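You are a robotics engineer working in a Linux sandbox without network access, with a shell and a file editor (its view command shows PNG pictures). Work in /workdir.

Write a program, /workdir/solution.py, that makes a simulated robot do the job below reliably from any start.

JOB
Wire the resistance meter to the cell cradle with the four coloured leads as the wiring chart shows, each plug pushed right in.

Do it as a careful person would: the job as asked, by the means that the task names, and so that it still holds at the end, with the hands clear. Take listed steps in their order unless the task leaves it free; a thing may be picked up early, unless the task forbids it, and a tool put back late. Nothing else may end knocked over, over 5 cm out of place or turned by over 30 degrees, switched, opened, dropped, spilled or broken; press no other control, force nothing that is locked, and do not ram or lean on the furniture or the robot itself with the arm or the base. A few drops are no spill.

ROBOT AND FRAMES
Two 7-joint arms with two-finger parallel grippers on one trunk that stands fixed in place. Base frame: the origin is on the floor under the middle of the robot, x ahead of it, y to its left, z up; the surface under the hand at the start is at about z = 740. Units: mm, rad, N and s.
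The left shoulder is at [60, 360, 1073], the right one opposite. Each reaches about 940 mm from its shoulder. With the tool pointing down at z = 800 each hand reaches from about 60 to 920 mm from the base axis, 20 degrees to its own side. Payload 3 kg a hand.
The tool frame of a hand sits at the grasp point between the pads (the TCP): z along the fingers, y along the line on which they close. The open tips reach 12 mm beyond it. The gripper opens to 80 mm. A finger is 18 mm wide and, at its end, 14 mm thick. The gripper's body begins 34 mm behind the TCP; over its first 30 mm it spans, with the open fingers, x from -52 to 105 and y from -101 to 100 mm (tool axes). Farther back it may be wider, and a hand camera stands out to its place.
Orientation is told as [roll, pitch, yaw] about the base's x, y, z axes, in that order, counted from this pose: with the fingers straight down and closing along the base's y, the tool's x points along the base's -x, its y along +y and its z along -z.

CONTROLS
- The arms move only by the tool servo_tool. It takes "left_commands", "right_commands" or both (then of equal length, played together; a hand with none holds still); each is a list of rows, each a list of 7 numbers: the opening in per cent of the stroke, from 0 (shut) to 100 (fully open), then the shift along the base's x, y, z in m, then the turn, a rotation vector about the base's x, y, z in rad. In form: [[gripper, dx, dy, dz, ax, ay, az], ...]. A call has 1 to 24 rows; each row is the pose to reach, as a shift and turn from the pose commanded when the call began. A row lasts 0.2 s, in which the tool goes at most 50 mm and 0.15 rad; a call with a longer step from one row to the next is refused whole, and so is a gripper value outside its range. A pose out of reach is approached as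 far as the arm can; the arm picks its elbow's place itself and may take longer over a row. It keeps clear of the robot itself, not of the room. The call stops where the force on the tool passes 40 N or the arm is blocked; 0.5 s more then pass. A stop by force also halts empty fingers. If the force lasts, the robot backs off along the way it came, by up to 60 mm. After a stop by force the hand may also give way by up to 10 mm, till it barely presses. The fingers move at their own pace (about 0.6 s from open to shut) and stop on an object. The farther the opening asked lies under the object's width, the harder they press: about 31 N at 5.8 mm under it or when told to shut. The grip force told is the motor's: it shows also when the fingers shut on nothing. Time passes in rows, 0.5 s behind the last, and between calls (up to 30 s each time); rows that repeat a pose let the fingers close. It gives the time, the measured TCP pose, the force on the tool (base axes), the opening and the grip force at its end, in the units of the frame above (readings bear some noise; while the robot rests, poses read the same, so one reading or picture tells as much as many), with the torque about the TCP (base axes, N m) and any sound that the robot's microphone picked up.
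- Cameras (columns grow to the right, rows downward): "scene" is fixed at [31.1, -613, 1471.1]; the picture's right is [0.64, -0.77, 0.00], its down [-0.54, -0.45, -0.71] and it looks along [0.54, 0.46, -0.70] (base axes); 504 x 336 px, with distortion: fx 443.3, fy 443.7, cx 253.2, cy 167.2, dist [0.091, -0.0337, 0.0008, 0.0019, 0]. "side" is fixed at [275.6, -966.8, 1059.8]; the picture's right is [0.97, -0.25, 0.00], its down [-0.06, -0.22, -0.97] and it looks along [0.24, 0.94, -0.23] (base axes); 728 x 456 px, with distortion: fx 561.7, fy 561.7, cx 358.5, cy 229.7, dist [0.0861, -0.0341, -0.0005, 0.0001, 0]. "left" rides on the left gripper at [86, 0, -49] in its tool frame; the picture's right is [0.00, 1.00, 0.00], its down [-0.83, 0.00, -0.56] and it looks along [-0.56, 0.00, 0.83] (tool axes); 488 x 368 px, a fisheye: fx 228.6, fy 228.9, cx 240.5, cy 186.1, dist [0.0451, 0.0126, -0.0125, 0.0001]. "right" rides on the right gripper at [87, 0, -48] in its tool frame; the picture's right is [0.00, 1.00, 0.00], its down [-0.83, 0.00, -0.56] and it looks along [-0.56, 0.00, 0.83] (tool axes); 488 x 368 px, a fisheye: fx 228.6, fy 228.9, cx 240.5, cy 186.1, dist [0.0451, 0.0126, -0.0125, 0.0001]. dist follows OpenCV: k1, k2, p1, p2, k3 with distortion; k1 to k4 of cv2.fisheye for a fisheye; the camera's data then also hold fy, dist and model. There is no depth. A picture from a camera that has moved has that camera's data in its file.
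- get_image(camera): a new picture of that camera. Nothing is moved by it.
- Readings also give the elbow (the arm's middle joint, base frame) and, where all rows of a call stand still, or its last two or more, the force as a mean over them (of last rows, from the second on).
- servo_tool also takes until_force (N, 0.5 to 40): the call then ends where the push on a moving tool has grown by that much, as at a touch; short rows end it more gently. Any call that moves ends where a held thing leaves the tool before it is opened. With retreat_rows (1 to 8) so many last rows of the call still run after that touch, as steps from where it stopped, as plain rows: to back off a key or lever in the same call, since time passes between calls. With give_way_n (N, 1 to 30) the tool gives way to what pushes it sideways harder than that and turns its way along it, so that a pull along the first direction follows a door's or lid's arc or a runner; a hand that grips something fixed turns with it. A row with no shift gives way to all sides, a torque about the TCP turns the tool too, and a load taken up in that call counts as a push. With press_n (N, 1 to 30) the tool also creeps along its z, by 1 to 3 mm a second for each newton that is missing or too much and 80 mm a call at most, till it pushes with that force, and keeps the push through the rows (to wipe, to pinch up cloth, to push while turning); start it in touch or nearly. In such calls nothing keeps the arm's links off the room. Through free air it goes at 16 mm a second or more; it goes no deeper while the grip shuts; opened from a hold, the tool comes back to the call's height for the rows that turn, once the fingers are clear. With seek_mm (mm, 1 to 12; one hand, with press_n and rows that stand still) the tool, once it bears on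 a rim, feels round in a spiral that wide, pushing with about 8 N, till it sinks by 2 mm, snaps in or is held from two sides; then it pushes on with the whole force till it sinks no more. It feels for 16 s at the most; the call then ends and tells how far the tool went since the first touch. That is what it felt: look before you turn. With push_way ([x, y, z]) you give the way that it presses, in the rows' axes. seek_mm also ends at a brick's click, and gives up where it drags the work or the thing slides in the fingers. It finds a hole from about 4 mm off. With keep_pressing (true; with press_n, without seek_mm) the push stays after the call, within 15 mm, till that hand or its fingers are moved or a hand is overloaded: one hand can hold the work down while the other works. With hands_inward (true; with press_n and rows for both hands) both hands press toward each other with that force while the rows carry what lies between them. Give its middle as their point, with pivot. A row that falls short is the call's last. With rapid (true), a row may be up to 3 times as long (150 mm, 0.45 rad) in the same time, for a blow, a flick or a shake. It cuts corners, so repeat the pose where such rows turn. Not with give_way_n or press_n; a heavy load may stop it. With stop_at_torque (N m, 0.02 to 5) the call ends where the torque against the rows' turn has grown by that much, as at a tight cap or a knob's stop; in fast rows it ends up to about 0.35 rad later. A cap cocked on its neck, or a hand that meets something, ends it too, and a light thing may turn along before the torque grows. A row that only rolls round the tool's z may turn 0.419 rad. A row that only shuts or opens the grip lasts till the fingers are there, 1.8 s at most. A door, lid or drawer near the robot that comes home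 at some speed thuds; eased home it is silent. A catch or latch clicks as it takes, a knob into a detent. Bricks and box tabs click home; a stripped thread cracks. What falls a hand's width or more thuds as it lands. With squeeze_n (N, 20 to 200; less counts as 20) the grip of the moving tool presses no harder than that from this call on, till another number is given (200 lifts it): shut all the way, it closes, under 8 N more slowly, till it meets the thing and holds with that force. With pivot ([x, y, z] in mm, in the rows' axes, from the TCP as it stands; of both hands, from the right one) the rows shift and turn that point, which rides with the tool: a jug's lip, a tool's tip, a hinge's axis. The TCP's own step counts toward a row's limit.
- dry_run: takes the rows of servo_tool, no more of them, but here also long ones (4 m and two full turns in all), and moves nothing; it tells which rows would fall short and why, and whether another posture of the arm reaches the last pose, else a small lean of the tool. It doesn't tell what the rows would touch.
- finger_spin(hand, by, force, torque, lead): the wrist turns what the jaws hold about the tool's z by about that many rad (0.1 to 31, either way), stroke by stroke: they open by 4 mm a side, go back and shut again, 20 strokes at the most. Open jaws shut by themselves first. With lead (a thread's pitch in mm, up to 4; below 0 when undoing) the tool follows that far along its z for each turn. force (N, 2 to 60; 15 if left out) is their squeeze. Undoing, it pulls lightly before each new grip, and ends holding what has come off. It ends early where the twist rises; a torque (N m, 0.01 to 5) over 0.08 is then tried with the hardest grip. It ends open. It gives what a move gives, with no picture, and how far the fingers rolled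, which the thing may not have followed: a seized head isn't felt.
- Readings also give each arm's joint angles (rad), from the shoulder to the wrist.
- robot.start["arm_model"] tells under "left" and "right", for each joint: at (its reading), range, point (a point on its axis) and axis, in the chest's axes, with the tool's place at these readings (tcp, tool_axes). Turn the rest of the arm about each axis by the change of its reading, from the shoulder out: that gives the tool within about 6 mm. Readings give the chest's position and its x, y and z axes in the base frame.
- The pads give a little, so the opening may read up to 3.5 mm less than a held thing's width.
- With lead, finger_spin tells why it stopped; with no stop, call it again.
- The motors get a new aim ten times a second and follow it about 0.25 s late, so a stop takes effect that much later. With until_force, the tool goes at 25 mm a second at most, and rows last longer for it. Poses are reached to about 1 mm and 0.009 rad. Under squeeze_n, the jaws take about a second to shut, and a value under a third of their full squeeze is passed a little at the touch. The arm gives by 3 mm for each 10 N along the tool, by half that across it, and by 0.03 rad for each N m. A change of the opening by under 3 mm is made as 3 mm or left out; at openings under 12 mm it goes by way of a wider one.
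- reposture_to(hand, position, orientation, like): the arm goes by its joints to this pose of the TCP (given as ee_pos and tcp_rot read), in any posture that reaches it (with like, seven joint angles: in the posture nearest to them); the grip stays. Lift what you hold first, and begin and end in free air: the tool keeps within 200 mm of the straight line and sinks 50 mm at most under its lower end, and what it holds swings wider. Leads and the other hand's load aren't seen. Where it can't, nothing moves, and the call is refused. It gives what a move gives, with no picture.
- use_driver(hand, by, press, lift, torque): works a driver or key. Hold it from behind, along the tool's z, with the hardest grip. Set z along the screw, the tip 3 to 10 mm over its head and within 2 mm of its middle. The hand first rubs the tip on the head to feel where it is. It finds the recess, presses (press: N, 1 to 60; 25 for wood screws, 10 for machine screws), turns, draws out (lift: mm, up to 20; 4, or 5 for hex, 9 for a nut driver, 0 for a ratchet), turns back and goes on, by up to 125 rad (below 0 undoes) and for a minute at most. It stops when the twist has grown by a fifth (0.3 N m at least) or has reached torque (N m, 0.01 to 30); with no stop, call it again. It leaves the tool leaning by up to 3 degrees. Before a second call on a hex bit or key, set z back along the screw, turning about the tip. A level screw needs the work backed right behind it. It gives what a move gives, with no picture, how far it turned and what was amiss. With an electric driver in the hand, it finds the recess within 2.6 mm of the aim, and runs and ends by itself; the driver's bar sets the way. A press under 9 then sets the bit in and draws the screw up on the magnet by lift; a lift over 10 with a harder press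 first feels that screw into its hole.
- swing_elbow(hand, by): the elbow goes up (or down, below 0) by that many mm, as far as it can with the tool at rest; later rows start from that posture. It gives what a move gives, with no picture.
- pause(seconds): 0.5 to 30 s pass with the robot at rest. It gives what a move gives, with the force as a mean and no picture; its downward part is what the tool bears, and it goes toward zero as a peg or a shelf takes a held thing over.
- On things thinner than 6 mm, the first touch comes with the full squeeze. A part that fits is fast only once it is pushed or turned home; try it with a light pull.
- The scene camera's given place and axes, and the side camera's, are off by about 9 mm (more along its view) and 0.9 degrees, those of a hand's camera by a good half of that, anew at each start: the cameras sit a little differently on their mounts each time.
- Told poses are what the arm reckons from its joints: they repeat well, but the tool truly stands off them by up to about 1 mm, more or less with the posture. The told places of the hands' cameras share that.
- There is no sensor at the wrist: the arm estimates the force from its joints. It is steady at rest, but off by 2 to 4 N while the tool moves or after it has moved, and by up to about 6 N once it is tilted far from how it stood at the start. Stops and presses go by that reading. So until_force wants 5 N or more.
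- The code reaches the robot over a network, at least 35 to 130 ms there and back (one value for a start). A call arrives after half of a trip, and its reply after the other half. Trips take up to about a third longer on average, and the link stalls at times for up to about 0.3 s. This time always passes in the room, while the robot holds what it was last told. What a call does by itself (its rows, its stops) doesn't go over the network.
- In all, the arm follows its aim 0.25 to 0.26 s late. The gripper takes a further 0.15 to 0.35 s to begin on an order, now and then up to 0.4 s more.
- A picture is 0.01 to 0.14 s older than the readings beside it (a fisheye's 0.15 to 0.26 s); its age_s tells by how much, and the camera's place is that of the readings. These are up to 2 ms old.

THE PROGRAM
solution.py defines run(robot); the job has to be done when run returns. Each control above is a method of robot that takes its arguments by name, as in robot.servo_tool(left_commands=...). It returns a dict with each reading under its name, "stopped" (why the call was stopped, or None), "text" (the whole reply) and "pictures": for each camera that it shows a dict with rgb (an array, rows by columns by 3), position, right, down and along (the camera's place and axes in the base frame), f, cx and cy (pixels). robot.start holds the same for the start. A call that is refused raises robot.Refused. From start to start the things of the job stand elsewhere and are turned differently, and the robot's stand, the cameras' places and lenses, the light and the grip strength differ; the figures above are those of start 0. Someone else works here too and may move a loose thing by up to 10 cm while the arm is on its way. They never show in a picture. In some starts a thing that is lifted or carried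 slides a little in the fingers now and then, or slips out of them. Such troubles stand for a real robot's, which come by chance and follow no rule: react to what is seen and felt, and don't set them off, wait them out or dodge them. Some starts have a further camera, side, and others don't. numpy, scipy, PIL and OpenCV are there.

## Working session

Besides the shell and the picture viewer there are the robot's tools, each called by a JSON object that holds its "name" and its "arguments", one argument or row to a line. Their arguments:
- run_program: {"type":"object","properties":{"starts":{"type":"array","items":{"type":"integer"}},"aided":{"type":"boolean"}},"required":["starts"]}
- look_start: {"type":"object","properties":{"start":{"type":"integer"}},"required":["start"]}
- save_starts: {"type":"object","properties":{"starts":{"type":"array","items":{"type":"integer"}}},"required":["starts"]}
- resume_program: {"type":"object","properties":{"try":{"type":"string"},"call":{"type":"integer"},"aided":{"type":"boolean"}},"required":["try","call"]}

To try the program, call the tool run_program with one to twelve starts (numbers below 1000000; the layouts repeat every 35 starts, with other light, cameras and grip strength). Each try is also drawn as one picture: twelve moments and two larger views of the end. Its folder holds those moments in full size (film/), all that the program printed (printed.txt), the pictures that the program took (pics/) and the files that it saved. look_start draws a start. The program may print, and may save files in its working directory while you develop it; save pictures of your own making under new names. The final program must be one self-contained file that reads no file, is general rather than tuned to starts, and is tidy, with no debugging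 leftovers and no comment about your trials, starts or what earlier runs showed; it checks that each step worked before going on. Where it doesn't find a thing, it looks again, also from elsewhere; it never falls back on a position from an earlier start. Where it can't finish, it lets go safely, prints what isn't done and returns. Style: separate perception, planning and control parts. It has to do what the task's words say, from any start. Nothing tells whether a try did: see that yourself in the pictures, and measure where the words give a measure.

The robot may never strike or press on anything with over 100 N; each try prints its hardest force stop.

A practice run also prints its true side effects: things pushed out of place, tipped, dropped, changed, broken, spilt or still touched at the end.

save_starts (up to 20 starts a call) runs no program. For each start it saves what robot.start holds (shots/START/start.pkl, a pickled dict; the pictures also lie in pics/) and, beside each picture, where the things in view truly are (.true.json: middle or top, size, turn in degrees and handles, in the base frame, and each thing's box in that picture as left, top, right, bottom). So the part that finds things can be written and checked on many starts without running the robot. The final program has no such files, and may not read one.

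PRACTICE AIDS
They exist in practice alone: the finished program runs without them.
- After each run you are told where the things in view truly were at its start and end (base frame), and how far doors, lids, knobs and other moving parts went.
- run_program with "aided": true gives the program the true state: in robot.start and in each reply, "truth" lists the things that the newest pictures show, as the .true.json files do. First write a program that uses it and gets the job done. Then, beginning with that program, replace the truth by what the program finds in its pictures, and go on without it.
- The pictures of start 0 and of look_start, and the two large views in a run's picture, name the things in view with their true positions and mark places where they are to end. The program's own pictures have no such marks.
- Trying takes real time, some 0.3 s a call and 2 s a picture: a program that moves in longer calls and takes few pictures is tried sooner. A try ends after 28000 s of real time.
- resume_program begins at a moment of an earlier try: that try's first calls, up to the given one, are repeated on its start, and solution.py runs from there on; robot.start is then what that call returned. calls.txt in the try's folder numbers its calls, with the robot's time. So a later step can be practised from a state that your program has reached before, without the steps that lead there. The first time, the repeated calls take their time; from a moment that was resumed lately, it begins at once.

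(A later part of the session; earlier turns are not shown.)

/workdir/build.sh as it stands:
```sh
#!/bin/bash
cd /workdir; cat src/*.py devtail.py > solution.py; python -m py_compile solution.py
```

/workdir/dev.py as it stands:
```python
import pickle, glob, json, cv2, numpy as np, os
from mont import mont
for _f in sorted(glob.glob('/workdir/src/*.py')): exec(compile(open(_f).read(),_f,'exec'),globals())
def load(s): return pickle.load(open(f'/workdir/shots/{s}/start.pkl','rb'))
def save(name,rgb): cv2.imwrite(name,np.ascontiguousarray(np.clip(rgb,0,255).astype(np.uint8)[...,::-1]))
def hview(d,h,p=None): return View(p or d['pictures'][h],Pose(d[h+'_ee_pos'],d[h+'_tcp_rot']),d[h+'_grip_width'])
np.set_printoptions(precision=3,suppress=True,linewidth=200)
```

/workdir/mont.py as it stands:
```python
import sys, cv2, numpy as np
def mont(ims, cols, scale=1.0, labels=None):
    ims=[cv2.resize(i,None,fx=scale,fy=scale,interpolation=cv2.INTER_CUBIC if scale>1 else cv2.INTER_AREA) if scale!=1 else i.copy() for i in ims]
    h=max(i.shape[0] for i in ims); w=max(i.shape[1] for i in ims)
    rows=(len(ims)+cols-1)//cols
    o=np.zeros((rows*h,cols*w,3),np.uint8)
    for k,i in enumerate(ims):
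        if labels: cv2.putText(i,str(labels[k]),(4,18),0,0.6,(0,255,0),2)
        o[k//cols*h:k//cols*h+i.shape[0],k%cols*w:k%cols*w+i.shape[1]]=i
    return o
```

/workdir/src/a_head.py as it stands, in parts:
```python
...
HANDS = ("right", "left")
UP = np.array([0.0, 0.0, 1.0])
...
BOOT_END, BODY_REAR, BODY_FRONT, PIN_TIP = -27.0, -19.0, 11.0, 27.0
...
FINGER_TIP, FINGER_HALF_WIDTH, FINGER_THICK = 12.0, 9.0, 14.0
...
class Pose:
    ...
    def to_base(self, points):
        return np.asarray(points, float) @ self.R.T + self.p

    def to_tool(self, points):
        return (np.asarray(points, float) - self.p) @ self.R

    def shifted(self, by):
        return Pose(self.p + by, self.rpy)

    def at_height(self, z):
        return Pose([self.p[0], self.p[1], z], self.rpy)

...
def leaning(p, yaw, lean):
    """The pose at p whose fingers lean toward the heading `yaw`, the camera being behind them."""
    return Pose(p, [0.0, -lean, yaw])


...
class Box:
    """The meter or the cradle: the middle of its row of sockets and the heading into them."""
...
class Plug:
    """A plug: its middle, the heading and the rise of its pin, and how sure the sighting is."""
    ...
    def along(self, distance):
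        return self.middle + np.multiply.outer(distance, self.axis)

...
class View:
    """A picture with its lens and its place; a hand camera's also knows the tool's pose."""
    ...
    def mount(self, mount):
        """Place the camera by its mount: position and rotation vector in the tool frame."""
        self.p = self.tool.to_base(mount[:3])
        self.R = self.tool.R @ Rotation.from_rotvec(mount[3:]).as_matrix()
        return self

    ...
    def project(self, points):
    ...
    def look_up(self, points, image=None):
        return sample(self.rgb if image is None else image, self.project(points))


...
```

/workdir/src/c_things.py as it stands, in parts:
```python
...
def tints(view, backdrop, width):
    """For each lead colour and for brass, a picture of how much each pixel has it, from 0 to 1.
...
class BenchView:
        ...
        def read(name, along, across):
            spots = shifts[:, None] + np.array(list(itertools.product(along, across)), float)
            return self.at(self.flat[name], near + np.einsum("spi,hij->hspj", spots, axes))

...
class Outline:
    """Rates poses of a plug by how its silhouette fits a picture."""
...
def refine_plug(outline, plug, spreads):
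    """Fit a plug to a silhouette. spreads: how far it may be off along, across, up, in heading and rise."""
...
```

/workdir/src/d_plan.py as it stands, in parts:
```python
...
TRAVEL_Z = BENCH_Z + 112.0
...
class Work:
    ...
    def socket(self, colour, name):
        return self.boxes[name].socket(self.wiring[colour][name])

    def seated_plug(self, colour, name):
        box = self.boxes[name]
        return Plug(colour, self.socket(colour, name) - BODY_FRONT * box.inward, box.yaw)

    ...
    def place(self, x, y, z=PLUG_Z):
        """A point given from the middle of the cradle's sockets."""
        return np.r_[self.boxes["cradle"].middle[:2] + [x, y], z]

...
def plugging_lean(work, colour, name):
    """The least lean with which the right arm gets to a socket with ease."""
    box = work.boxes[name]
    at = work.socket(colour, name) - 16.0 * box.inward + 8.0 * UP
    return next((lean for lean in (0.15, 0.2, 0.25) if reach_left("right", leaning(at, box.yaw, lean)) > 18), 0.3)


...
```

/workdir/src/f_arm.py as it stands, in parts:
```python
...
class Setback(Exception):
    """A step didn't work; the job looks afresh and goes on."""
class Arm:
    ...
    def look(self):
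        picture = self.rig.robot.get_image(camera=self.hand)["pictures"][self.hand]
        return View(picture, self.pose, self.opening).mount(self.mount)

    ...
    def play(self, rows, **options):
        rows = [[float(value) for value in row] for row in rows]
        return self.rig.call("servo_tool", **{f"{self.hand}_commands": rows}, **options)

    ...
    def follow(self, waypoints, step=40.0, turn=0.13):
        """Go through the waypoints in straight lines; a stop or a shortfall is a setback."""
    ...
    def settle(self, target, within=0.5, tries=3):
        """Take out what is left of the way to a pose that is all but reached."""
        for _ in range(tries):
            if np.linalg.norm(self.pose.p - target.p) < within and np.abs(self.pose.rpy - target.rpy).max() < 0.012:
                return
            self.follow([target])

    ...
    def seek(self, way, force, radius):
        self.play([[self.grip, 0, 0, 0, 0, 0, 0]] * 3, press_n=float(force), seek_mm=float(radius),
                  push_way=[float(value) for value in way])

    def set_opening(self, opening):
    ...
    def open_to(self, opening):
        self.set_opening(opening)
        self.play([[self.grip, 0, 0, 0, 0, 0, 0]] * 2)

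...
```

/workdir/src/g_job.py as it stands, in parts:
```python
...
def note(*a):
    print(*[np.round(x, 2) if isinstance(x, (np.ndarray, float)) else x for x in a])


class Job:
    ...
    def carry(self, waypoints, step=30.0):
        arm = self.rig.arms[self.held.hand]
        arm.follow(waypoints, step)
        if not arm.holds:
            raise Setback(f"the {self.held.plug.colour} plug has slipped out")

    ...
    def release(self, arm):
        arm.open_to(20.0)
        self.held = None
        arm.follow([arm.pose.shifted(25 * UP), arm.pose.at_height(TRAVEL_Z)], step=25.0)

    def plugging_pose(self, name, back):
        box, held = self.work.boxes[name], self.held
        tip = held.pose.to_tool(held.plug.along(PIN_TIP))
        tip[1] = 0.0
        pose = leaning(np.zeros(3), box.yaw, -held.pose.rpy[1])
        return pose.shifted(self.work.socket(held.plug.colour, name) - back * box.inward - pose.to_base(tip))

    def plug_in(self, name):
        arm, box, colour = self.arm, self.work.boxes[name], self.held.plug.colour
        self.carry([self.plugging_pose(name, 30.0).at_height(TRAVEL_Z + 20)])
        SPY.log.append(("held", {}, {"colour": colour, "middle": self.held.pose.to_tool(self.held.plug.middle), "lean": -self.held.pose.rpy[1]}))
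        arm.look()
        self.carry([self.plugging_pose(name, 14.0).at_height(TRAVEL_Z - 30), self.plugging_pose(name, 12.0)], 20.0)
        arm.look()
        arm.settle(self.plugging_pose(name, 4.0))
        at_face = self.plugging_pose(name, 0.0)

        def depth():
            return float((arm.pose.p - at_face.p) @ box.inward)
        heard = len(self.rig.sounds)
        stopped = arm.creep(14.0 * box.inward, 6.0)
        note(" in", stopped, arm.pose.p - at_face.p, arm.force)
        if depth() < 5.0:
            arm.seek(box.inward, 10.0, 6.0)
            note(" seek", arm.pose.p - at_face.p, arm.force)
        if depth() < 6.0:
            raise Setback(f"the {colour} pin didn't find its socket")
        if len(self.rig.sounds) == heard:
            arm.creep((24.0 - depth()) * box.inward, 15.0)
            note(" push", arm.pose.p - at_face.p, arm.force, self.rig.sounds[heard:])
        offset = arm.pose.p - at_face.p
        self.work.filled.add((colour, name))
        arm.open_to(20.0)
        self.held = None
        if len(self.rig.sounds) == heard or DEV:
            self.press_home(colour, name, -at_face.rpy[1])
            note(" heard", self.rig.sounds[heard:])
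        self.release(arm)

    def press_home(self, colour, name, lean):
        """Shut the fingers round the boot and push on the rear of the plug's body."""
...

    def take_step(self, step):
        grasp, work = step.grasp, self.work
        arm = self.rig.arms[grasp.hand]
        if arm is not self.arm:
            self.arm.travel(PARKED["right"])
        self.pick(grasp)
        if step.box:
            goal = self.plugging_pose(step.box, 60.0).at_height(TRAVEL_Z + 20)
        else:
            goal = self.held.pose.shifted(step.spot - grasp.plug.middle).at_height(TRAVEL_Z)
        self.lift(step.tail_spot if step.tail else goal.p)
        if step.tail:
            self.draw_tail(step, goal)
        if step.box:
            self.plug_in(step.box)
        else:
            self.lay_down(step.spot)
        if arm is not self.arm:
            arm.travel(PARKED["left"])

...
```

```bash
cd /workdir && cat runs/010_start10/notes.txt
```

```text
boxes [ 733.14 -277.61  773.83    0.  ] [733.61 -21.47 773.48   0.  ]
STEP 21 blue right 0.0 [ 0.   -0.15 -1.68] cradle None [543.14 112.39 746.5 ]
pick blue [ 617.56 -435.18  746.5 ] -1.69 0.77 moved [0.71 2.76 0.  ]
 down False [-0.5  -0.09  0.29] [1.  0.8 0.3]
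 width 11.9 23.5
 top [ 484.22  150.19 1176.5 ] [ 0.   -0.2   0.88]
 in True [ 6.07  0.64 -0.13] [ 0.7  0.  -0.5]
 push [12.27  0.64  0.07] [ 0.1  1.5 -1.3] []
 boot 5.4
 pressed True [-1.11  0.55 -0.64] [0.6 0.4 0. ] 5.7
 heard ['snap']
STEP 55 blue right 0.0 [ 0.   -0.15  0.94] meter None None
pick blue [535.24  81.5  746.5 ] 0.92 0.72 moved [ 0.43 -0.64  0.  ]
 down False [ 0.24 -0.21  0.39] [ 0.5  1.2 -0.4]
 width 12.2 22.6
 in True [1.29 0.58 0.62] [-1.1  0.9  1.3]
 seek [ 9.49  0.28 -0.18] [-1.1  0.6  1.2]
 push [ 9.69  0.28 -0.18] [-1.   0.1  0.3] []
 boot 6.5
 pressed True [-6.73  0.19 -0.08] [-4.9  0.9  1.8] 6.5
 heard []
STEP 86 black right 0.0 [ 0.   -0.15 -1.57] cradle None None
pick black [ 529.56 -425.72  746.5 ] -1.57 0.69 moved [0.56 1.28 0.  ]
 down False [-0.13  0.2   0.09] [-0.6  1.2  0.5]
 width 11.9 23.1
 in False [9.06 0.54 0.37] [-3.2  1.9 -0.5]
 push [16.26  0.64  0.07] [-1.2  1.6 -1.4] ['snap']
 boot 3.0
 pressed True [-7.06  0.65 -1.02] [-5.2  1.7  0. ] 3.0
 heard ['snap']
STEP 117 black right 0.0 [ 0.   -0.15  1.68] meter None None
pick black [518.94  35.88 746.5 ] 1.66 0.55 moved [ 0.41 -3.14  0.  ]
 down False [-0.46  0.51  0.09] [ 0.3  0.4 -0.2]
 width 11.9 22.9
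 in True [5.44 0.28 0.22] [ 2.   1.6 -0.9]
SETBACK the black pin didn't find its socket
STEP 142 black right 1.0 [ 0.   -0.3   1.68] meter None None
pick black [522.53  37.45 746.5 ] 1.64 0.62 moved [ 1.26 -2.51  0.  ]
 down False [-0.25 -0.09 -0.02] [-0.3  1.4 -0.9]
 width 11.9 22.6
 in True [ 4.81  0.58 -1.37] [-0.2  0.6 -3.6]
 seek [10.31 -0.02  2.23] [-1.5  0.8 -0.6]
 push [10.81  0.18  2.03] [-2.2  0.7  0.7] []
 boot 5.4
 pressed True [-0.16  0.69 -2.07] [-0.9 -0.9  0.3] 6.2
 heard ['snap']
STEP 173 yellow right 0.0 [ 0.   -0.15 -1.57] cradle None None
pick yellow [ 491.09 -384.67  746.5 ] -1.57 0.72 moved [0.09 3.33 0.  ]
 down False [ 0.63  0.45 -0.11] [-0.8  1.5 -1.2]
 width 11.9 22.9
 in True [ 5.98  0.64 -0.43] [ 2.   0.4 -2. ]
SETBACK the yellow pin didn't find its socket
STEP 203 red right 0.0 [ 0.   -0.15 -1.57] cradle None None
pick red [ 605.76 -357.1   746.5 ] -1.56 0.75 moved [0.76 2.9  0.  ]
 down False [ 0.22 -0.42 -0.21] [0.7 2.6 0.4]
 width 11.9 23.1
 in True [7.67 0.34 0.27] [ 3.3  2.7 -0.9]
 push [12.27  0.54 -0.93] [0.1 1.2 0.2] []
 boot 5.4
 pressed True [-5.21 -0.05 -0.88] [2.9 0.4 0.3] 5.9
 heard []
STEP 233 red right 0.0 [ 0.   -0.15  1.57] meter None None
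pick red [598.44  95.75 746.5 ] 1.58 0.75 moved [ 0.44 -1.25  0.  ]
 down False [-0.28  0.37 -0.21] [-0.7 -0.9  0. ]
 width 11.9 23.6
 in False [9.66 0.28 0.02] [-4.2  1.   1.5]
 push [16.06  0.38  0.22] [-1.   2.3 -0.9] ['snap']
 boot 3.0
 pressed True [-7.4   1.09 -1.08] [-4.4  0.7  1. ] 3.0
 heard ['snap']
STEP 262 yellow right 0.0 [ 0.   -0.15  1.78] meter None None
pick yellow [491.46  33.14 746.5 ] 1.79 0.7 moved [ 1.25 -2.88  0.  ]
 down False [ 0.29 -0.17 -0.11] [0.1 0.5 0.8]
 width 11.9 22.9
 in True [1.97 0.28 0.12] [0.  0.3 0.7]
 seek [11.17  0.08  1.42] [-2.9 -0.4 -1.6]
 push [11.57  0.28  1.22] [-2.  -0.2 -1.9] []
 boot 5.1
 pressed True [-3.31  0.59 -2.96] [-1.2 -1.5  1.8] 6.2
 heard []
STEP 294 yellow right 0.7 [ 0.   -0.15 -1.78] cradle None None
pick yellow [ 494.62 -366.99  746.5 ] -1.8 0.7 moved [0.66 2.9  0.  ]
 down False [-0.19  0.22 -0.71] [-0.1  0.1  0.6]
 width 11.9 22.7
 in False [8.91 0.54 0.17] [-4.9  1.9  0.5]
 push [17.01  0.54 -0.33] [-0.8  1.2 -0.3] ['snap']
 boot 3.0
 pressed True [-6.89  0.35 -1.02] [-5.3  2.5  0.3] 3.0
 heard ['snap']
```

View /workdir/runs/010_start10/film.png

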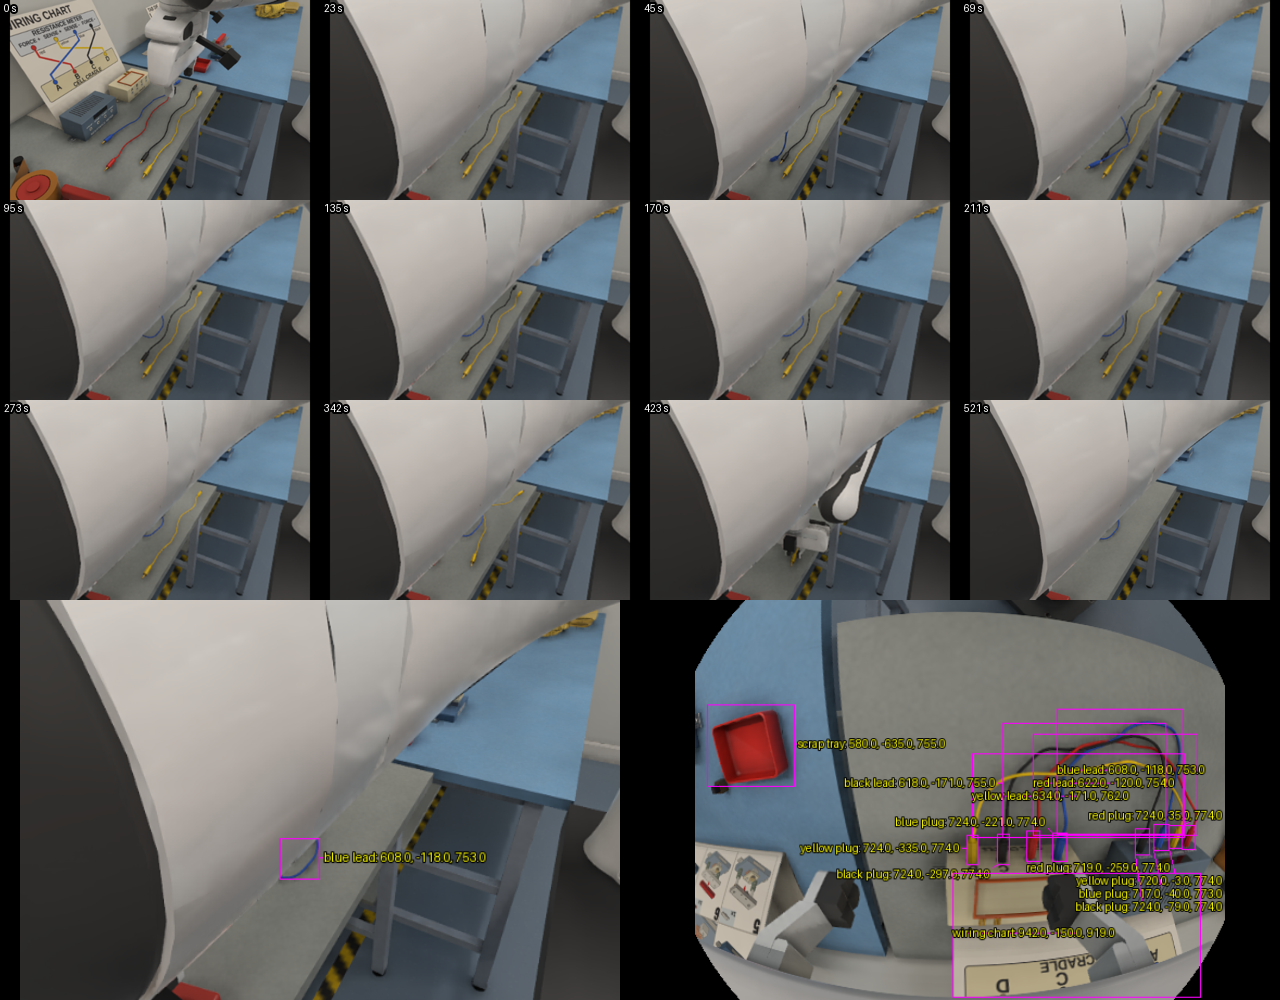

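```bash
cd /workdir && cat > showlog.py <<'E'
import pickle,sys,numpy as np
np.set_printoptions(precision=1,suppress=True,linewidth=200)
log=pickle.load(open(f'runs/{sys.argv[1]}/log.pkl','rb'))
a,b=int(sys.argv[2]),int(sys.argv[3]); h=sys.argv[4] if len(sys.argv)>4 else 'right'
for i in range(a,min(b,len(log))):
    n,kw,r=log[i]
    if n!='servo_tool': print(i,n,kw); continue
    rows=kw.get(h+'_commands',[[0]*7])
    extra=[l for l in r['text'].split('\n') if not l.startswith(('left','right_','chest','clock','right joints'))]
    print(i,f"t{r['clock']:.1f}",len(rows),f'g{rows[-1][0]:.0f}',np.array(rows[-1][1:4])*1000,{k:v for k,v in kw.items() if 'commands' not in k and k!='push_way'},'->',np.array(r[h+'_ee_pos']),np.array(r[h+'_ft_force']),r[h+'_grip_width'],extra)
E
python showlog.py 010_start10 42 54; python showlog.py 010_start10 71 84; python showlog.py 010_start10 103 114
```

```text
42 t60.1 2 g25 [0. 0. 0.] {} -> [ 712.4 -220.   781.8] [ 0.   2.  -1.2] 19.7 []
43 t61.5 4 g25 [-27.1  -0.7  -3.4] {} -> [ 685.6 -221.2  777.8] [-0.4  0.5 -1.3] 19.7 []
44 t62.9 2 g0 [0. 0. 0.] {} -> [ 685.7 -221.2  777.8] [ 0.7  0.2 -0.7] 5.4 []
45 t65.3 13 g0 [24.  0.  0.] {'until_force': 30.0} -> [ 692.2 -220.1  777.8] [0.6 0.4 0. ] 5.7 ['heard: snap', "stopped in row 10 (right hand): the force on the tool changed by as much as was asked; the commanded pose now lies on the row's line, as far along as the tool got"]
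46 t66.3 2 g0 [-1. -0.  0.] {} -> [ 692.1 -220.4  778. ] [ 2.5  0.1 -0.2] 5.7 []
47 t67.9 2 g25 [0. 0. 0.] {} -> [ 691.  -220.9  778.9] [-1.4  0.9  0. ] 19.7 []
48 t69.4 5 g25 [ 0.   0.  73.1] {} -> [ 689.9 -221.1  851.8] [-0.4  0.9  0.2] 19.7 []
49 t72.4 8 g100 [ -81.8 -136.5  110.2] {} -> [ 608.8 -357.3  962.1] [-0.7 -0.5  0.2] 79.9 []
50 get_image {'camera': 'right'}
51 t74.8 8 g100 [ -0.7 204.7  -0.1] {} -> [ 607.9 -152.4  961.8] [-0.8  1.2  0.4] 79.9 []
52 get_image {'camera': 'right'}
53 t77.3 8 g100 [  0.2 204.8   0.2] {} -> [608.   52.6 961.8] [-1.   0.5  0.1] 79.9 []
71 t109.6 3 g0 [0. 0. 0.] {'press_n': 10.0, 'seek_mm': 6.0} -> [709.9 -40.2 781. ] [-1.1  0.6  1.2] 11.9 ['the right tool went since the first touch: [8.2, -0.4, -0.6]', 'stopped in row 3 (right hand): it sank and bears again, or is held from two sides; the commanded pose is now the measured one']
72 t111.0 9 g0 [14.5  0.   0. ] {'until_force': 15.0} -> [710.1 -40.2 781. ] [-1.   0.1  0.3] 11.9 ["stopped in row 4 (right hand): the force on the tool changed by as much as was asked; the commanded pose now lies on the row's line, as far along as the tool got"]
73 t112.3 2 g25 [0. 0. 0.] {} -> [710.2 -40.2 781. ] [-0.5 -0.4  0.6] 20.0 []
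74 t113.7 4 g25 [-24.4  -0.3  -2.9] {} -> [686.3 -40.7 778.4] [-0.2 -0.4 -1. ] 20.0 []
75 t115.0 2 g0 [0. 0. 0.] {} -> [686.3 -40.9 778.2] [-0.5 -0.7 -0.8] 6.5 []
76 t117.0 13 g0 [24.  0.  0.] {'until_force': 30.0} -> [687.1 -40.3 778. ] [-4.9  0.9  1.8] 6.5 ["stopped in row 7 (right hand): the force on the tool changed by as much as was asked; the commanded pose now lies on the row's line, as far along as the tool got"]
77 t118.0 2 g0 [-1. -0.  0.] {} -> [687.1 -40.3 778.1] [-2.1  1.6  0.3] 6.5 []
78 t119.4 2 g25 [0. 0. 0.] {} -> [686.3 -40.6 778.2] [-0.3  2.  -0.3] 20.5 []
79 t120.9 5 g25 [ 0.   0.  73.8] {} -> [686.1 -40.6 852. ] [ 0.2  0.7 -0.5] 20.5 []
80 t122.9 7 g100 [-78.  93. 110.] {} -> [608.5  52.1 962.2] [-0.2  0.3  0.3] 79.9 []
81 get_image {'camera': 'right'}
82 t125.4 8 g100 [  -0.4 -204.7   -0.2] {} -> [ 608.4 -152.2  961.6] [-0.4  1.1  0.9] 79.9 []
83 get_image {'camera': 'right'}
103 t156.3 9 g0 [14.9  0.   0. ] {'until_force': 15.0} -> [ 716.1 -296.   781.4] [-1.2  1.6 -1.4] 11.9 ['heard: snap', "stopped in row 8 (right hand): the force on the tool changed by as much as was asked; the commanded pose now lies on the row's line, as far along as the tool got"]
104 t157.4 2 g25 [0. 0. 0.] {} -> [ 716.3 -297.1  781.5] [-0.8  1.6 -0.8] 19.7 []
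105 t159.0 5 g25 [-30.9   0.4  -3.1] {} -> [ 685.5 -296.4  778.6] [ 0.5 -0.6 -1.6] 19.7 []
106 t160.4 2 g0 [0. 0. 0.] {} -> [ 685.4 -296.3  778.6] [ 0.5 -0.5 -1.6] 3.0 []
107 t162.3 13 g0 [24.  0.  0.] {'until_force': 30.0} -> [ 686.3 -296.   777.4] [-5.2  1.7  0. ] 3.0 ["stopped in row 7 (right hand): the force on the tool changed by as much as was asked; the commanded pose now lies on the row's line, as far along as the tool got"]
108 t163.3 2 g0 [-1. -0.  0.] {} -> [ 686.2 -296.3  778.2] [-3.4  1.3 -1. ] 3.0 []
109 t164.7 2 g25 [0. 0. 0.] {} -> [ 686.7 -296.5  778.5] [ 0.1 -0.4 -0.7] 20.0 []
110 t166.2 5 g25 [ 0.   0.  73.5] {} -> [ 686.7 -296.4  852.1] [-0.4  0.9  0.2] 20.0 []
111 t168.0 6 g100 [-78.6 -61.2 109.9] {} -> [ 607.7 -357.2  961.8] [-0.2  2.5  0.6] 79.7 []
112 get_image {'camera': 'right'}
113 t170.4 8 g100 [  0.4 204.6   0.2] {} -> [ 608.4 -152.8  962.3] [0.2 1.2 0.5] 79.7 []
```

```bash
cd /workdir && cat > logs.py <<'E'
from dev import *
def entries(run):
    """yield (i, kind, view or None, reply, context)"""
    log=pickle.load(open(f'runs/{run}/log.pkl','rb')); rd={}; ctx={}
    for n,kw,r in log:
        if n=='work': ctx['boxes']={k:Box(k,*b) for k,b in r['boxes'].items()}; ctx['mount']=r['mount']
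    for i,(n,kw,r) in enumerate(log):
        if n=='work': continue
        if n=='held': ctx['held']=(i,r); continue
        rd.update({k:v for k,v in r.items() if k!='pictures'})
        v=None
        if n=='get_image':
            h=kw['camera']
            v=hview(rd,h,r['pictures'][h]).mount(ctx['mount'][h]) if h in HANDS else View(r['pictures'][h])
        yield i,n,v,r,ctx
E
cat > t16.py <<'E'
from logs import *
ims=[]
for i,n,v,r,ctx in entries('010_start10'):
    if v is not None and v.tool is not None and v.opening<14 and 'held' in ctx and i-ctx['held'][0]<=3:
        h=ctx['held'][1]; exp=v.tool.to_base(h['middle'])
        T=[t for t in r.get('truth',[]) if t['name']==h['colour']+' plug']
        T=min(T,key=lambda t:np.linalg.norm(t['centre']-exp)) if T else None
        print(i,h['colour'],h['middle'],T and (T['centre']-exp,T['tilt'],T['foot_top_z']))
        u=v.project(exp).astype(int)
        ims.append(cv2.resize(v.rgb[u[1]-55:u[1]+55,u[0]-45:u[0]+45].astype(np.uint8),None,fx=2.2,fy=2.2,interpolation=cv2.INTER_CUBIC))
save('v/a.png',mont(ims[0::2]+ims[1::2],10))
E
python t16.py
```

```text
34 blue [-4.749  0.505  8.594] (array([ 1.121, -1.   , -0.111]), 90, [859.0, 872.0])
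36 blue [-4.749  0.505  8.594] (array([ 1.276, -0.76 , -0.073]), 90, [767.0, 780.0])
64 blue [-5.001  0.265  8.531] (array([ 0.467, -0.365,  1.376]), 81, [854.0, 879.0])
66 blue [-5.001  0.265  8.531] (array([ 0.795, -0.778,  1.899]), 81, [762.0, 787.0])
96 black [-5.126  0.144  8.36 ] (array([ 1.398, -0.778,  0.012]), 90, [858.0, 872.0])
98 black [-5.126  0.144  8.36 ] (array([ 1.883, -0.647,  0.101]), 90, [766.0, 780.0])
125 black [-4.484 -0.416  8.173] (array([ 1.627, -0.291,  0.198]), 90, [858.0, 872.0])
127 black [-4.484 -0.416  8.173] (array([ 1.809, -0.173,  0.283]), 90, [767.0, 781.0])
151 black [-4.895 -0.398 10.081] (array([2.828, 0.12 , 0.367]), 94, [855.0, 873.0])
153 black [-4.895 -0.398 10.081] (array([ 1.868, -0.453,  0.809]), 94, [764.0, 783.0])
184 yellow [-5.406 -0.613  8.29 ] (array([ 1.118, -0.067, -0.711]), 92, [855.0, 871.0])
186 yellow [-5.406 -0.613  8.29 ] (array([ 1.713, -0.313, -0.111]), 92, [766.0, 782.0])
212 red [-4.54  -0.154  7.889] (array([ 1.668, -0.323,  0.271]), 91, [858.0, 872.0])
214 red [-4.54  -0.154  7.889] (array([ 1.516,  0.044, -0.09 ]), 90, [768.0, 781.0])
241 red [-4.772  0.021  9.002] (array([ 1.336,  0.282, -0.112]), 90, [858.0, 871.0])
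243 red [-4.772  0.021  9.002] (array([1.236, 0.139, 0.288]), 90, [767.0, 781.0])
273 yellow [-5.293  0.306  8.284] (array([ 2.814, -0.956,  0.589]), 90, [858.0, 872.0])
275 yellow [-5.293  0.306  8.284] (array([ 1.914, -1.147, -0.015]), 90, [767.0, 780.0])
303 yellow [-5.221  0.266  7.565] (array([ 1.521, -0.479,  0.012]), 90, [858.0, 872.0])
305 yellow [-5.221  0.266  7.565] (array([ 1.021, -0.579,  0.412]), 90, [767.0, 781.0])
```

View /workdir/v/a.png

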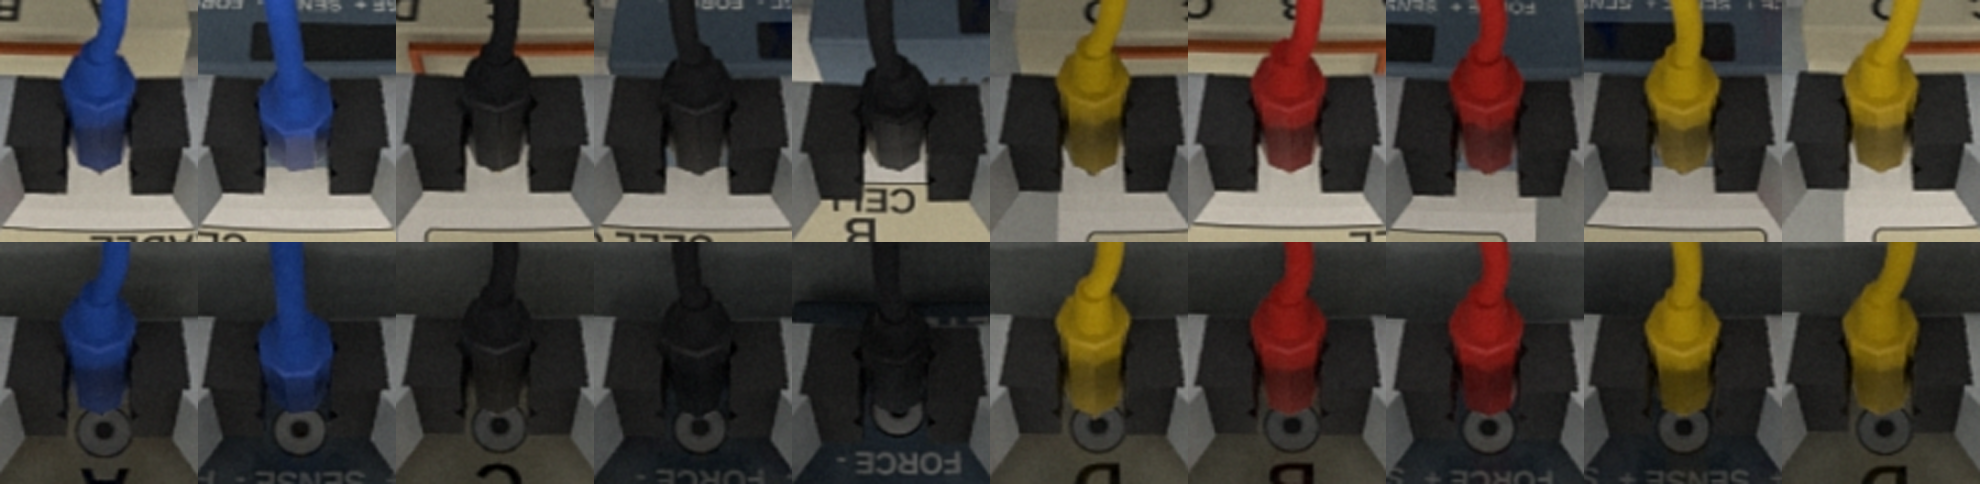

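```bash
cd /workdir && python - <<'E'
s=open('src/c_things.py').read()
s+='''

def find_held_plug(view, expected):
    """The pose of the plug between the fingers, seen against the white foot of the chart."""
    across = np.array(list(itertools.product((-8.0, 0.0, 8.0), (-24.0, -16.0, 16.0, 24.0), (22.0, 28.0))))
    backdrop = view.tool.to_base(np.vstack([across, [[-45.0, y, 4.0] for y in (-2.0, 0.0, 2.0)]]))
    maps = tints(view, backdrop, 30)
    white = np.median(view.look_up(backdrop), 0) + 1.0
    rgb = cv2.GaussianBlur(view.rgb, (0, 0), 0.6) / white.astype(np.float32)
    coat = np.median(view.look_up(expected.along(np.linspace(-17.0, 0.0, 9)), rgb), 0)
    channel = int(np.argmin(coat))
    maps[expected.colour] = np.clip((0.9 - rgb[..., channel]) / (0.9 - coat[channel]), 0, 1).astype(np.float32)
    return refine_plug(Outline(view, maps, expected, 10.0), expected, (1.5, 0.7, 1.0, 0.02, 0.12))
'''
open('src/c_things.py','w').write(s)
s=open('src/g_job.py').read()
a=s.index("    def plugging_pose"); b=s.index("    def take_step")
s=s[:a]+'''    def plugging_pose(self, name, back):
        """The pose that holds the plug level, its tip so far before its socket."""
        box, held = self.work.boxes[name], self.held
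        tip = held.pose.to_tool(held.plug.along(PIN_TIP)) * [1, 0, 1]
        pose = leaning(np.zeros(3), box.yaw, np.clip(-held.pose.rpy[1] - held.plug.rise, 0.1, 0.38))
        return pose.shifted(self.work.socket(held.plug.colour, name) - back * box.inward - pose.to_base(tip))

    def check_held_plug(self):
        arm, held, work = self.arm, self.held, self.work
        gap = np.mean([box.middle for box in work.boxes.values()], 0)
        self.carry([leaning(gap - 25.0 * work.boxes["cradle"].inward, work.boxes["cradle"].yaw, -held.pose.rpy[1]).at_height(TRAVEL_Z)])
        in_tool = held.pose.to_tool(held.plug.middle) * [1, 0, 1]
        expected = Plug(held.plug.colour, arm.pose.to_base(in_tool), arm.pose.rpy[2], held.pose.rpy[1] - arm.pose.rpy[1])
        SPY.log.append(("held", {}, {"colour": held.plug.colour, "middle": in_tool, "lean": -held.pose.rpy[1]}))
        found = find_held_plug(arm.look(), expected)
        note(" held", found.middle - expected.middle, np.degrees(found.rise), found.score)

    def plug_in(self, name):
        arm, box, colour = self.arm, self.work.boxes[name], self.held.plug.colour
        self.check_held_plug()
        self.carry([self.plugging_pose(name, 20.0).at_height(TRAVEL_Z - 15), self.plugging_pose(name, 6.0)], 20.0)
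        arm.settle(self.plugging_pose(name, 4.0))
        at_face = self.plugging_pose(name, 0.0)
        heard = len(self.rig.sounds)
        reply = arm.seek(box.inward, 13.0, 7.0)
        depth = float((arm.pose.p - at_face.p) @ box.inward)
        note(" seek", arm.pose.p - at_face.p, self.rig.sounds[heard:], [l for l in reply["text"].split("\\n") if "touch" in l or "stopped" in l])
        if depth < 6.0:
            raise Setback(f"the {colour} pin didn't find its socket")
        self.work.filled.add((colour, name))
        arm.open_to(20.0)
        self.held = None
        if len(self.rig.sounds) == heard:
            self.press_home(colour, name, -at_face.rpy[1], 16.0 - depth)
            note(" heard", self.rig.sounds[heard:])
        self.release(arm)

    def press_home(self, colour, name, lean, short):
        """Shut the fingers round the boot, push on the rear of the plug's body and work it up and down."""
        arm, box = self.arm, self.work.boxes[name]
        pose = leaning(np.zeros(3), box.yaw, lean)
        shoulder = self.work.seated_plug(colour, name).along(BODY_REAR)
        pose = pose.shifted(shoulder - pose.to_base([-FINGER_HALF_WIDTH, 0, 6.0]))
        arm.follow([pose.shifted(-(max(short, 4.0) + 3.5) * box.inward)], step=10.0)
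        arm.settle(pose.shifted(-(max(short, 4.0) + 3.5) * box.inward))
        arm.open_to(0.0)
        note(" boot", arm.opening)
        heard = len(self.rig.sounds)
        for _ in range(2):
            sweep = [z * UP for z in (0, 0, 1, 2, 3, 4, 5, 4, 3, 2, 1, 0, -1, -2, -1, 0)]
            reply = arm.press(box.inward, 28.0, sweep)
            note(" pressed", arm.pose.p - pose.p, arm.force, arm.opening, self.rig.sounds[heard:], reply["stopped"])
            if len(self.rig.sounds) > heard:
                break

'''+s[b:]
s=s.replace("self.plugging_pose(step.box, 60.0).at_height(TRAVEL_Z + 20)","leaning(work.place(-70.0, 128.0, TRAVEL_Z + 10), 0.0, -grasp.pose.rpy[1])")
open('src/g_job.py','w').write(s)
s=open('src/f_arm.py').read()
s=s.replace('''        self.play([[self.grip, 0, 0, 0, 0, 0, 0]] * 3, press_n=float(force), seek_mm=float(radius),
                  push_way=[float(value) for value in way])
''','''        """Push along a way and feel round for a hole."""
        return self.play([[self.grip, 0, 0, 0, 0, 0, 0]] * 3, press_n=force, seek_mm=radius, push_way=way.tolist())

    def press(self, way, force, shifts):
        """Push along a way while going through some shifts across it."""
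        return self.play([[self.grip, *(shift / 1000), 0, 0, 0] for shift in shifts], press_n=force,
                         push_way=way.tolist())
''')
open('src/f_arm.py','w').write(s)
s=open('src/d_plan.py').read()
s=s.replace("for lean in (0.15, 0.2, 0.25) if","for lean in (0.2, 0.25) if")
open('src/d_plan.py','w').write(s)
E
./build.sh
```

```text
(no output)
```

{"name": "run_program", "arguments": {
  "starts": [10,0],
  "aided": true
}}

```text
start 10: the program ran to its end; ended at 459 s after 257 calls; force stops 0; side effects: none; picture: runs/011_start10/film.png
truly, at the start (base frame, mm): red lead middle [603.0, -124.0, 743.0]; red plug middle [600.0, 110.0, 746.0], turned -179.0 degrees; red plug middle [607.0, -358.0, 746.0], turned -179.0 degrees; yellow lead middle [489.0, -153.0, 743.0]; yellow plug middle [487.0, 82.0, 746.0], turned -178.0 degrees; yellow plug middle [493.0, -386.0, 746.0], turned -179.0 degrees; blue lead middle [645.0, -205.0, 743.0]; blue plug middle [675.0, 28.0, 746.0], turned -8.0 degrees; blue plug middle [618.0, -436.0, 746.0], turned 173.0 degrees; black lead middle [523.0, -194.0, 743.0]; black plug middle [521.0, 40.0, 746.0], turned 1.0 degrees; black plug middle [530.0, -427.0, 746.0], turned -179.0 degrees; scrap tray middle [580.0, -635.0, 755.0], turned -87.0 degrees
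truly, at the end (base frame, mm): red lead middle [624.0, -116.0, 754.0]; red plug middle [724.0, 35.0, 774.0], turned 128.0 degrees; red plug middle [724.0, -259.0, 774.0], turned -8.0 degrees; yellow lead middle [634.0, -175.0, 759.0]; yellow plug middle [723.0, -3.0, 774.0], turned 92.0 degrees; yellow plug middle [724.0, -334.0, 774.0], turned -77.0 degrees; blue lead middle [613.0, -118.0, 752.0]; blue plug middle [724.0, -41.0, 774.0], turned 91.0 degrees; blue plug middle [724.0, -221.0, 774.0], turned -74.0 degrees; black lead middle [625.0, -163.0, 755.0]; black plug middle [724.0, -79.0, 774.0], turned 93.0 degrees; black plug middle [724.0, -297.0, 774.0], turned -82.0 degrees; scrap tray middle [580.0, -635.0, 755.0], turned -87.0 degrees; brown carton back bottom flap middle [533.0, 495.0, 751.0], turned to 0.0 degrees (shut 90.0, open 0.0); brown carton right bottom flap middle [537.0, 465.0, 744.0], turned to -0.0 degrees (shut 90.0, open 0.0); wiring chart middle [942.0, -150.0, 919.0], turned -90.0 degrees
truly, parts that move: brown carton back bottom flap turns from 90 (shut) to 0 (open) degrees: 0 at the start, 0 to 0 on the way, 0 at the end; brown carton right bottom flap turns from 90 (shut) to 0 (open) degrees: -0 at the start, -0 to -0 on the way, -0 at the end; brown carton right wall turns from 90 (shut) to 0 (open) degrees: 2 at the start, 2 to 2 on the way, 2 at the end; brown carton back wall turns from 90 (shut) to 0 (open) degrees: 178 at the start, 178 to 178 on the way, 178 at the end

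start 0: the program ran to its end; ended at 444 s after 250 calls; force stops 0; side effects: none; picture: runs/011_start0/film.png
truly, at the start (base frame, mm): red lead middle [516.0, -161.0, 743.0]; red plug middle [516.0, 73.0, 746.0], turned 180.0 degrees; red plug middle [513.0, -396.0, 746.0], turned 177.0 degrees; yellow lead middle [492.0, -240.0, 743.0]; yellow plug middle [485.0, -6.0, 746.0], turned -4.0 degrees; yellow plug middle [501.0, -473.0, 746.0], turned -178.0 degrees; blue lead middle [567.0, -211.0, 743.0]; blue plug middle [560.0, 24.0, 746.0], turned 2.0 degrees; blue plug middle [578.0, -444.0, 746.0], turned -178.0 degrees; black lead middle [429.0, -167.0, 743.0]; black plug middle [427.0, 67.0, 746.0], turned 1.0 degrees; black plug middle [435.0, -400.0, 746.0], turned -179.0 degrees; red tape gun middle [559.0, 214.0, 769.0], turned 10.0 degrees
truly, at the end (base frame, mm): red lead middle [525.0, -161.0, 753.0]; red plug middle [624.0, -15.0, 774.0], turned 96.0 degrees; red plug middle [624.0, -309.0, 774.0], turned 87.0 degrees; yellow lead middle [532.0, -223.0, 761.0]; yellow plug middle [624.0, -53.0, 774.0], turned 112.0 degrees; yellow plug middle [624.0, -385.0, 774.0], turned 78.0 degrees; blue lead middle [509.0, -181.0, 753.0]; blue plug middle [623.0, -91.0, 774.0], turned -92.0 degrees; blue plug middle [624.0, -271.0, 774.0], turned -88.0 degrees; black lead middle [523.0, -221.0, 758.0]; black plug middle [623.0, -129.0, 774.0], turned 91.0 degrees; black plug middle [624.0, -347.0, 774.0], turned 47.0 degrees; brown carton back bottom flap middle [433.0, 445.0, 751.0], turned to 0.0 degrees (shut 90.0, open 0.0); brown carton right bottom flap middle [437.0, 415.0, 744.0], turned to -0.0 degrees (shut 90.0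, open 0.0); scrap tray middle [480.0, -685.0, 755.0], turned -87.0 degrees; brown carton back wall middle [520.0, 445.0, 751.0], turned to 178.0 degrees (shut 90.0, open 0.0)
truly, parts that move: brown carton back bottom flap turns from 90 (shut) to 0 (open) degrees: 0 at the start, 0 to 0 on the way, 0 at the end; brown carton right bottom flap turns from 90 (shut) to 0 (open) degrees: -0 at the start, -0 to -0 on the way, -0 at the end; brown carton back wall turns from 90 (shut) to 0 (open) degrees: 178 at the start, 178 to 178 on the way, 178 at the end; brown carton right wall turns from 90 (shut) to 0 (open) degrees: 2 at the start, 2 to 2 on the way, 2 at the end
```

```bash
cd /workdir && for s in 10 0; do cut -c1-190 runs/011_start$s/notes.txt | grep -v "^ down\|^ width\|^ heard" | sed "s/the right tool went since the first touch//; s/stopped in row . (right hand): //; s/; the commanded pose is now the measured one//"; done
```

```text
boxes [ 733.46 -277.33  773.47    0.  ] [733.25 -21.36 773.17  -0.  ]
STEP 21 blue right 0.0 [ 0.   -0.2  -1.68] cradle None [543.46 112.67 746.5 ]
pick blue [ 617.4  -434.84  746.5 ] -1.69 0.74 moved [0.76 4.08 0.  ]
 top [ 484.65  150.63 1176.5 ] [ 0.   -0.2   0.88]
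 held [ 0.18  0.15 -0.4 ] -4.41 0.73
 seek [11.91  0.2   0.13] [] [': [6.3, 0.0, -0.4]', 'it sank and bears again, or is held from two sides; the commanded
 boot 5.7
 pressed [ 0.43  0.53 -1.47] [-26.8  -1.4   5.9] 5.9 ['snap'] None
STEP 54 blue right 0.0 [ 0.   -0.2   0.94] meter None None
pick blue [534.53  81.64 746.5 ] 0.93 0.69 moved [ 1.12 -0.55  0.  ]
 held [-0.58 -0.23 -0.87] -18.02 0.79
 seek [9.76 0.32 0.33] [] [': [8.5, 0.3, 0.7]', 'it sank and bears again, or is held from two sides; the commanded pos
 boot 5.7
 pressed [-0.42  0.51  0.92] [-27.2  -3.3   7.6] 6.2 ['snap'] None
SETBACK the right arm fell short
STEP 81 black right 0.0 [ 0.   -0.2  -1.57] cradle None None
pick black [ 529.61 -425.07  746.5 ] -1.56 0.71 moved [0.11 1.93 0.  ]
 held [ 0.62  0.14 -0.02] -1.55 0.77
 seek [15.62  0.4   1.23] ['snap'] [': [7.2, 0.0, 1.5]', 'it sank and bears again, or is held from two sides; the comm
STEP 102 black right 0.0 [ 0.   -0.2   1.57] meter None None
pick black [518.86  39.97 746.5 ] 1.58 0.63 moved [ 0.86 -3.03  0.  ]
 held [ 0.53 -0.01 -0.25] -4.66 0.7
 seek [11.2   0.22  0.52] [] [': [5.8, -0.1, 0.2]', 'it sank and bears again, or is held from two sides; the commanded
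 boot 5.4
 pressed [-0.48  0.91 -2.  ] [-27.6  -3.    4.3] 5.9 ['snap'] None
SETBACK the right arm fell short
STEP 131 yellow right 0.0 [ 0.   -0.2  -1.57] cradle None None
pick yellow [ 491.41 -384.67  746.5 ] -1.56 0.72 moved [1.41 4.33 0.  ]
 held [ 0.17  0.16 -0.26] -5.51 0.61
 seek [11.62  0.5  -0.57] [] [': [5.1, 0.0, -0.1]', 'it sank and bears again, or is held from two sides; the commanded
 boot 5.4
 pressed [-2.25  0.23 -0.2 ] [-25.2   0.2   6.2] 5.7 ['snap'] None
SETBACK the right arm fell short
STEP 161 yellow right 0.0 [ 0.   -0.2   1.88] meter None None
pick yellow [499.14  24.83 746.5 ] 1.85 0.67 moved [ 2.07 -2.02  0.  ]
 held [0.83 0.08 0.  ] 3.64 0.86
 seek [ 5.13  0.42 -2.37] [] [': [5.3, -0.3, -2.5]', 'it sank and bears again, or is held from two sides; the commande
SETBACK the yellow pin didn't find its socket
STEP 187 yellow right 0.7 [ 0.   -0.2   1.78] meter None None
pick yellow [498.86  22.53 746.5 ] 1.83 0.67 moved [ 1.31 -2.32  0.  ]
 held [ 0.27  0.14 -0.32] -6.14 0.62
 seek [10.13 -0.08  1.23] [] [': [9.5, -0.1, 1.0]', 'it sank and bears again, or is held from two sides; the commanded
 boot 5.4
 pressed [-2.76  0.91 -0.56] [-25.1  -2.2   3.4] 6.2 ['snap'] None
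SETBACK the right arm fell short
STEP 215 red right 0.0 [ 0.   -0.2   1.57] meter None None
pick red [598.9  109.05 746.5 ] 1.54 0.75 moved [ 1.9  -2.95  0.  ]
 held [ 0.47  0.09 -0.01] -4.28 0.72
 seek [16.04  0.12  0.13] ['snap'] [': [14.6, -0.1, 0.7]', 'it sank and bears again, or is held from two sides; the co
STEP 239 red right 0.18 [ 0.   -0.2  -1.57] cradle None None
pick red [ 605.84 -346.15  746.5 ] -1.59 0.75 moved [0.84 1.85 0.  ]
 held [ 0.3   0.14 -0.02] -4.22 0.72
 seek [11.39  0.2   0.13] [] [': [5.8, 0.0, 0.0]', 'it sank and bears again, or is held from two sides; the commanded 
 boot 5.4
 pressed [-1.28  0.43 -1.81] [-27.9  -1.    5.8] 5.7 ['snap'] None
SETBACK the right arm fell short
boxes [ 634.47 -327.45  774.66    0.  ] [634.59 -71.34 774.51  -0.  ]
STEP 21 blue right 6.0 [ 0.    0.45 -1.57] None [ 464.47 -462.45  746.5 ] [379.47  12.55 746.5 ]
pick blue [ 577.3  -444.42  746.5 ] -1.53 0.76 moved [-1.7   1.58  0.  ]
 top [ 309.61    8.12 1176.5 ] [ 0.   -0.2   0.97]
STEP 41 red right 0.0 [ 0.   -0.2   1.47] meter None None
pick red [517.09  72.69 746.5 ] 1.51 0.77 moved [ 0.15 -1.26  0.  ]
 held [ 0.    0.09 -0.21] -2.75 0.76
 seek [12.28 -0.32 -0.51] [] [': [5.9, 0.0, 0.1]', 'it sank and bears again, or is held from two sides; the commanded 
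 boot 5.5
 pressed [-0.89  0.47 -1.81] [-27.3  -7.    2.6] 5.8 ['snap'] None
SETBACK the right arm fell short
STEP 69 red right 1.0 [ 0.   -0.2  -1.68] cradle None None
pick red [ 513.31 -396.4   746.5 ] -1.65 0.77 moved [0.2 1.6 0. ]
 held [-0.4   0.28 -0.62] -0.48 0.83
 seek [11.67  0.37 -0.26] [] [': [5.2, 0.0, 0.4]', 'it sank and bears again, or is held from two sides; the commanded 
 boot 5.7
 pressed [-0.53  0.08 -1.42] [-25.5  -1.4   5.6] 6.0 ['snap'] None
SETBACK the right arm fell short
STEP 101 blue right 0.0 [ 0.   -0.2  -1.57] cradle None None
pick blue [ 465.   -461.86  746.5 ] -1.52 0.76 moved [-0.    1.14  0.  ]
 held [ 0.02  0.1  -0.26] -2.92 0.78
 seek [11.34 -0.33 -0.06] [] [': [5.5, 0.0, 0.1]', 'it sank and bears again, or is held from two sides; the commanded 
 boot 5.6
 pressed [-0.72 -0.12 -1.46] [-25.3  -2.9   5.5] 5.9 ['snap'] None
SETBACK the right arm fell short
STEP 127 blue right 2.54 [ 0.   -0.2   0.84] meter None None
pick blue [435.95 -20.79 746.5 ] 0.83 0.77 moved [ 0.25 -0.45  0.  ]
 held [-3.18  0.04 -1.94] 16.94 0.6
 seek [16.08 -1.02 -0.59] ['snap'] [': [6.0, -0.5, -0.1]', 'it sank and bears again, or is held from two sides; the co
STEP 151 black right 0.0 [ 0.   -0.2  -1.57] cradle None None
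pick black [ 435.8  -399.65  746.5 ] -1.57 0.72 moved [-0.2   0.35  0.  ]
 held [ 0.52  0.06 -0.1 ] -2.47 0.75
 seek [11.76 -0.42 -0.66] [] [': [6.4, -0.3, -0.3]', 'it sank and bears again, or is held from two sides; the commande
 boot 5.3
 pressed [-0.27 -0.52 -2.23] [-28.2   0.5   5.1] 5.7 ['snap'] None
SETBACK the right arm fell short
STEP 178 black right 0.0 [ 0.   -0.2   1.78] meter None None
pick black [432.72  31.38 746.5 ] 1.77 0.64 moved [-0.16 -1.3   0.  ]
 held [ 0.3  -0.13 -0.28] -2.66 0.74
 seek [14.9  -0.22 -0.41] ['snap'] [': [4.6, 0.0, 0.2]', 'it sank and bears again, or is held from two sides; the comm
STEP 199 yellow right 0.0 [ 0.   -0.2  -1.57] cradle None None
pick yellow [ 501.18 -473.05  746.5 ] -1.53 0.72 moved [0.18 1.95 0.  ]
 held [ 0.56  0.09 -0.29] -3.01 0.67
 seek [11.42  0.07  0.24] [] [': [6.2, 0.0, 0.5]', 'it sank and bears again, or is held from two sides; the commanded 
 boot 5.5
 pressed [-0.09 -0.42 -2.51] [-26.6  -0.9   5.2] 5.8 ['snap'] None
SETBACK the right arm fell short
STEP 226 yellow right 0.1 [ 0.   -0.2   1.57] meter None None
pick yellow [484.95 -12.32 746.5 ] 1.61 0.72 moved [-0.05 -2.32  0.  ]
 held [0.55 0.09 0.02] -4.76 0.64
 seek [11.84  0.08 -0.31] [] [': [5.9, 0.3, 0.2]', 'it sank and bears again, or is held from two sides; the commanded 
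 boot 5.3
 pressed [-0.11 -0.23 -2.38] [-26.1  -3.7   4.6] 5.8 ['snap'] None
SETBACK the right arm fell short
```

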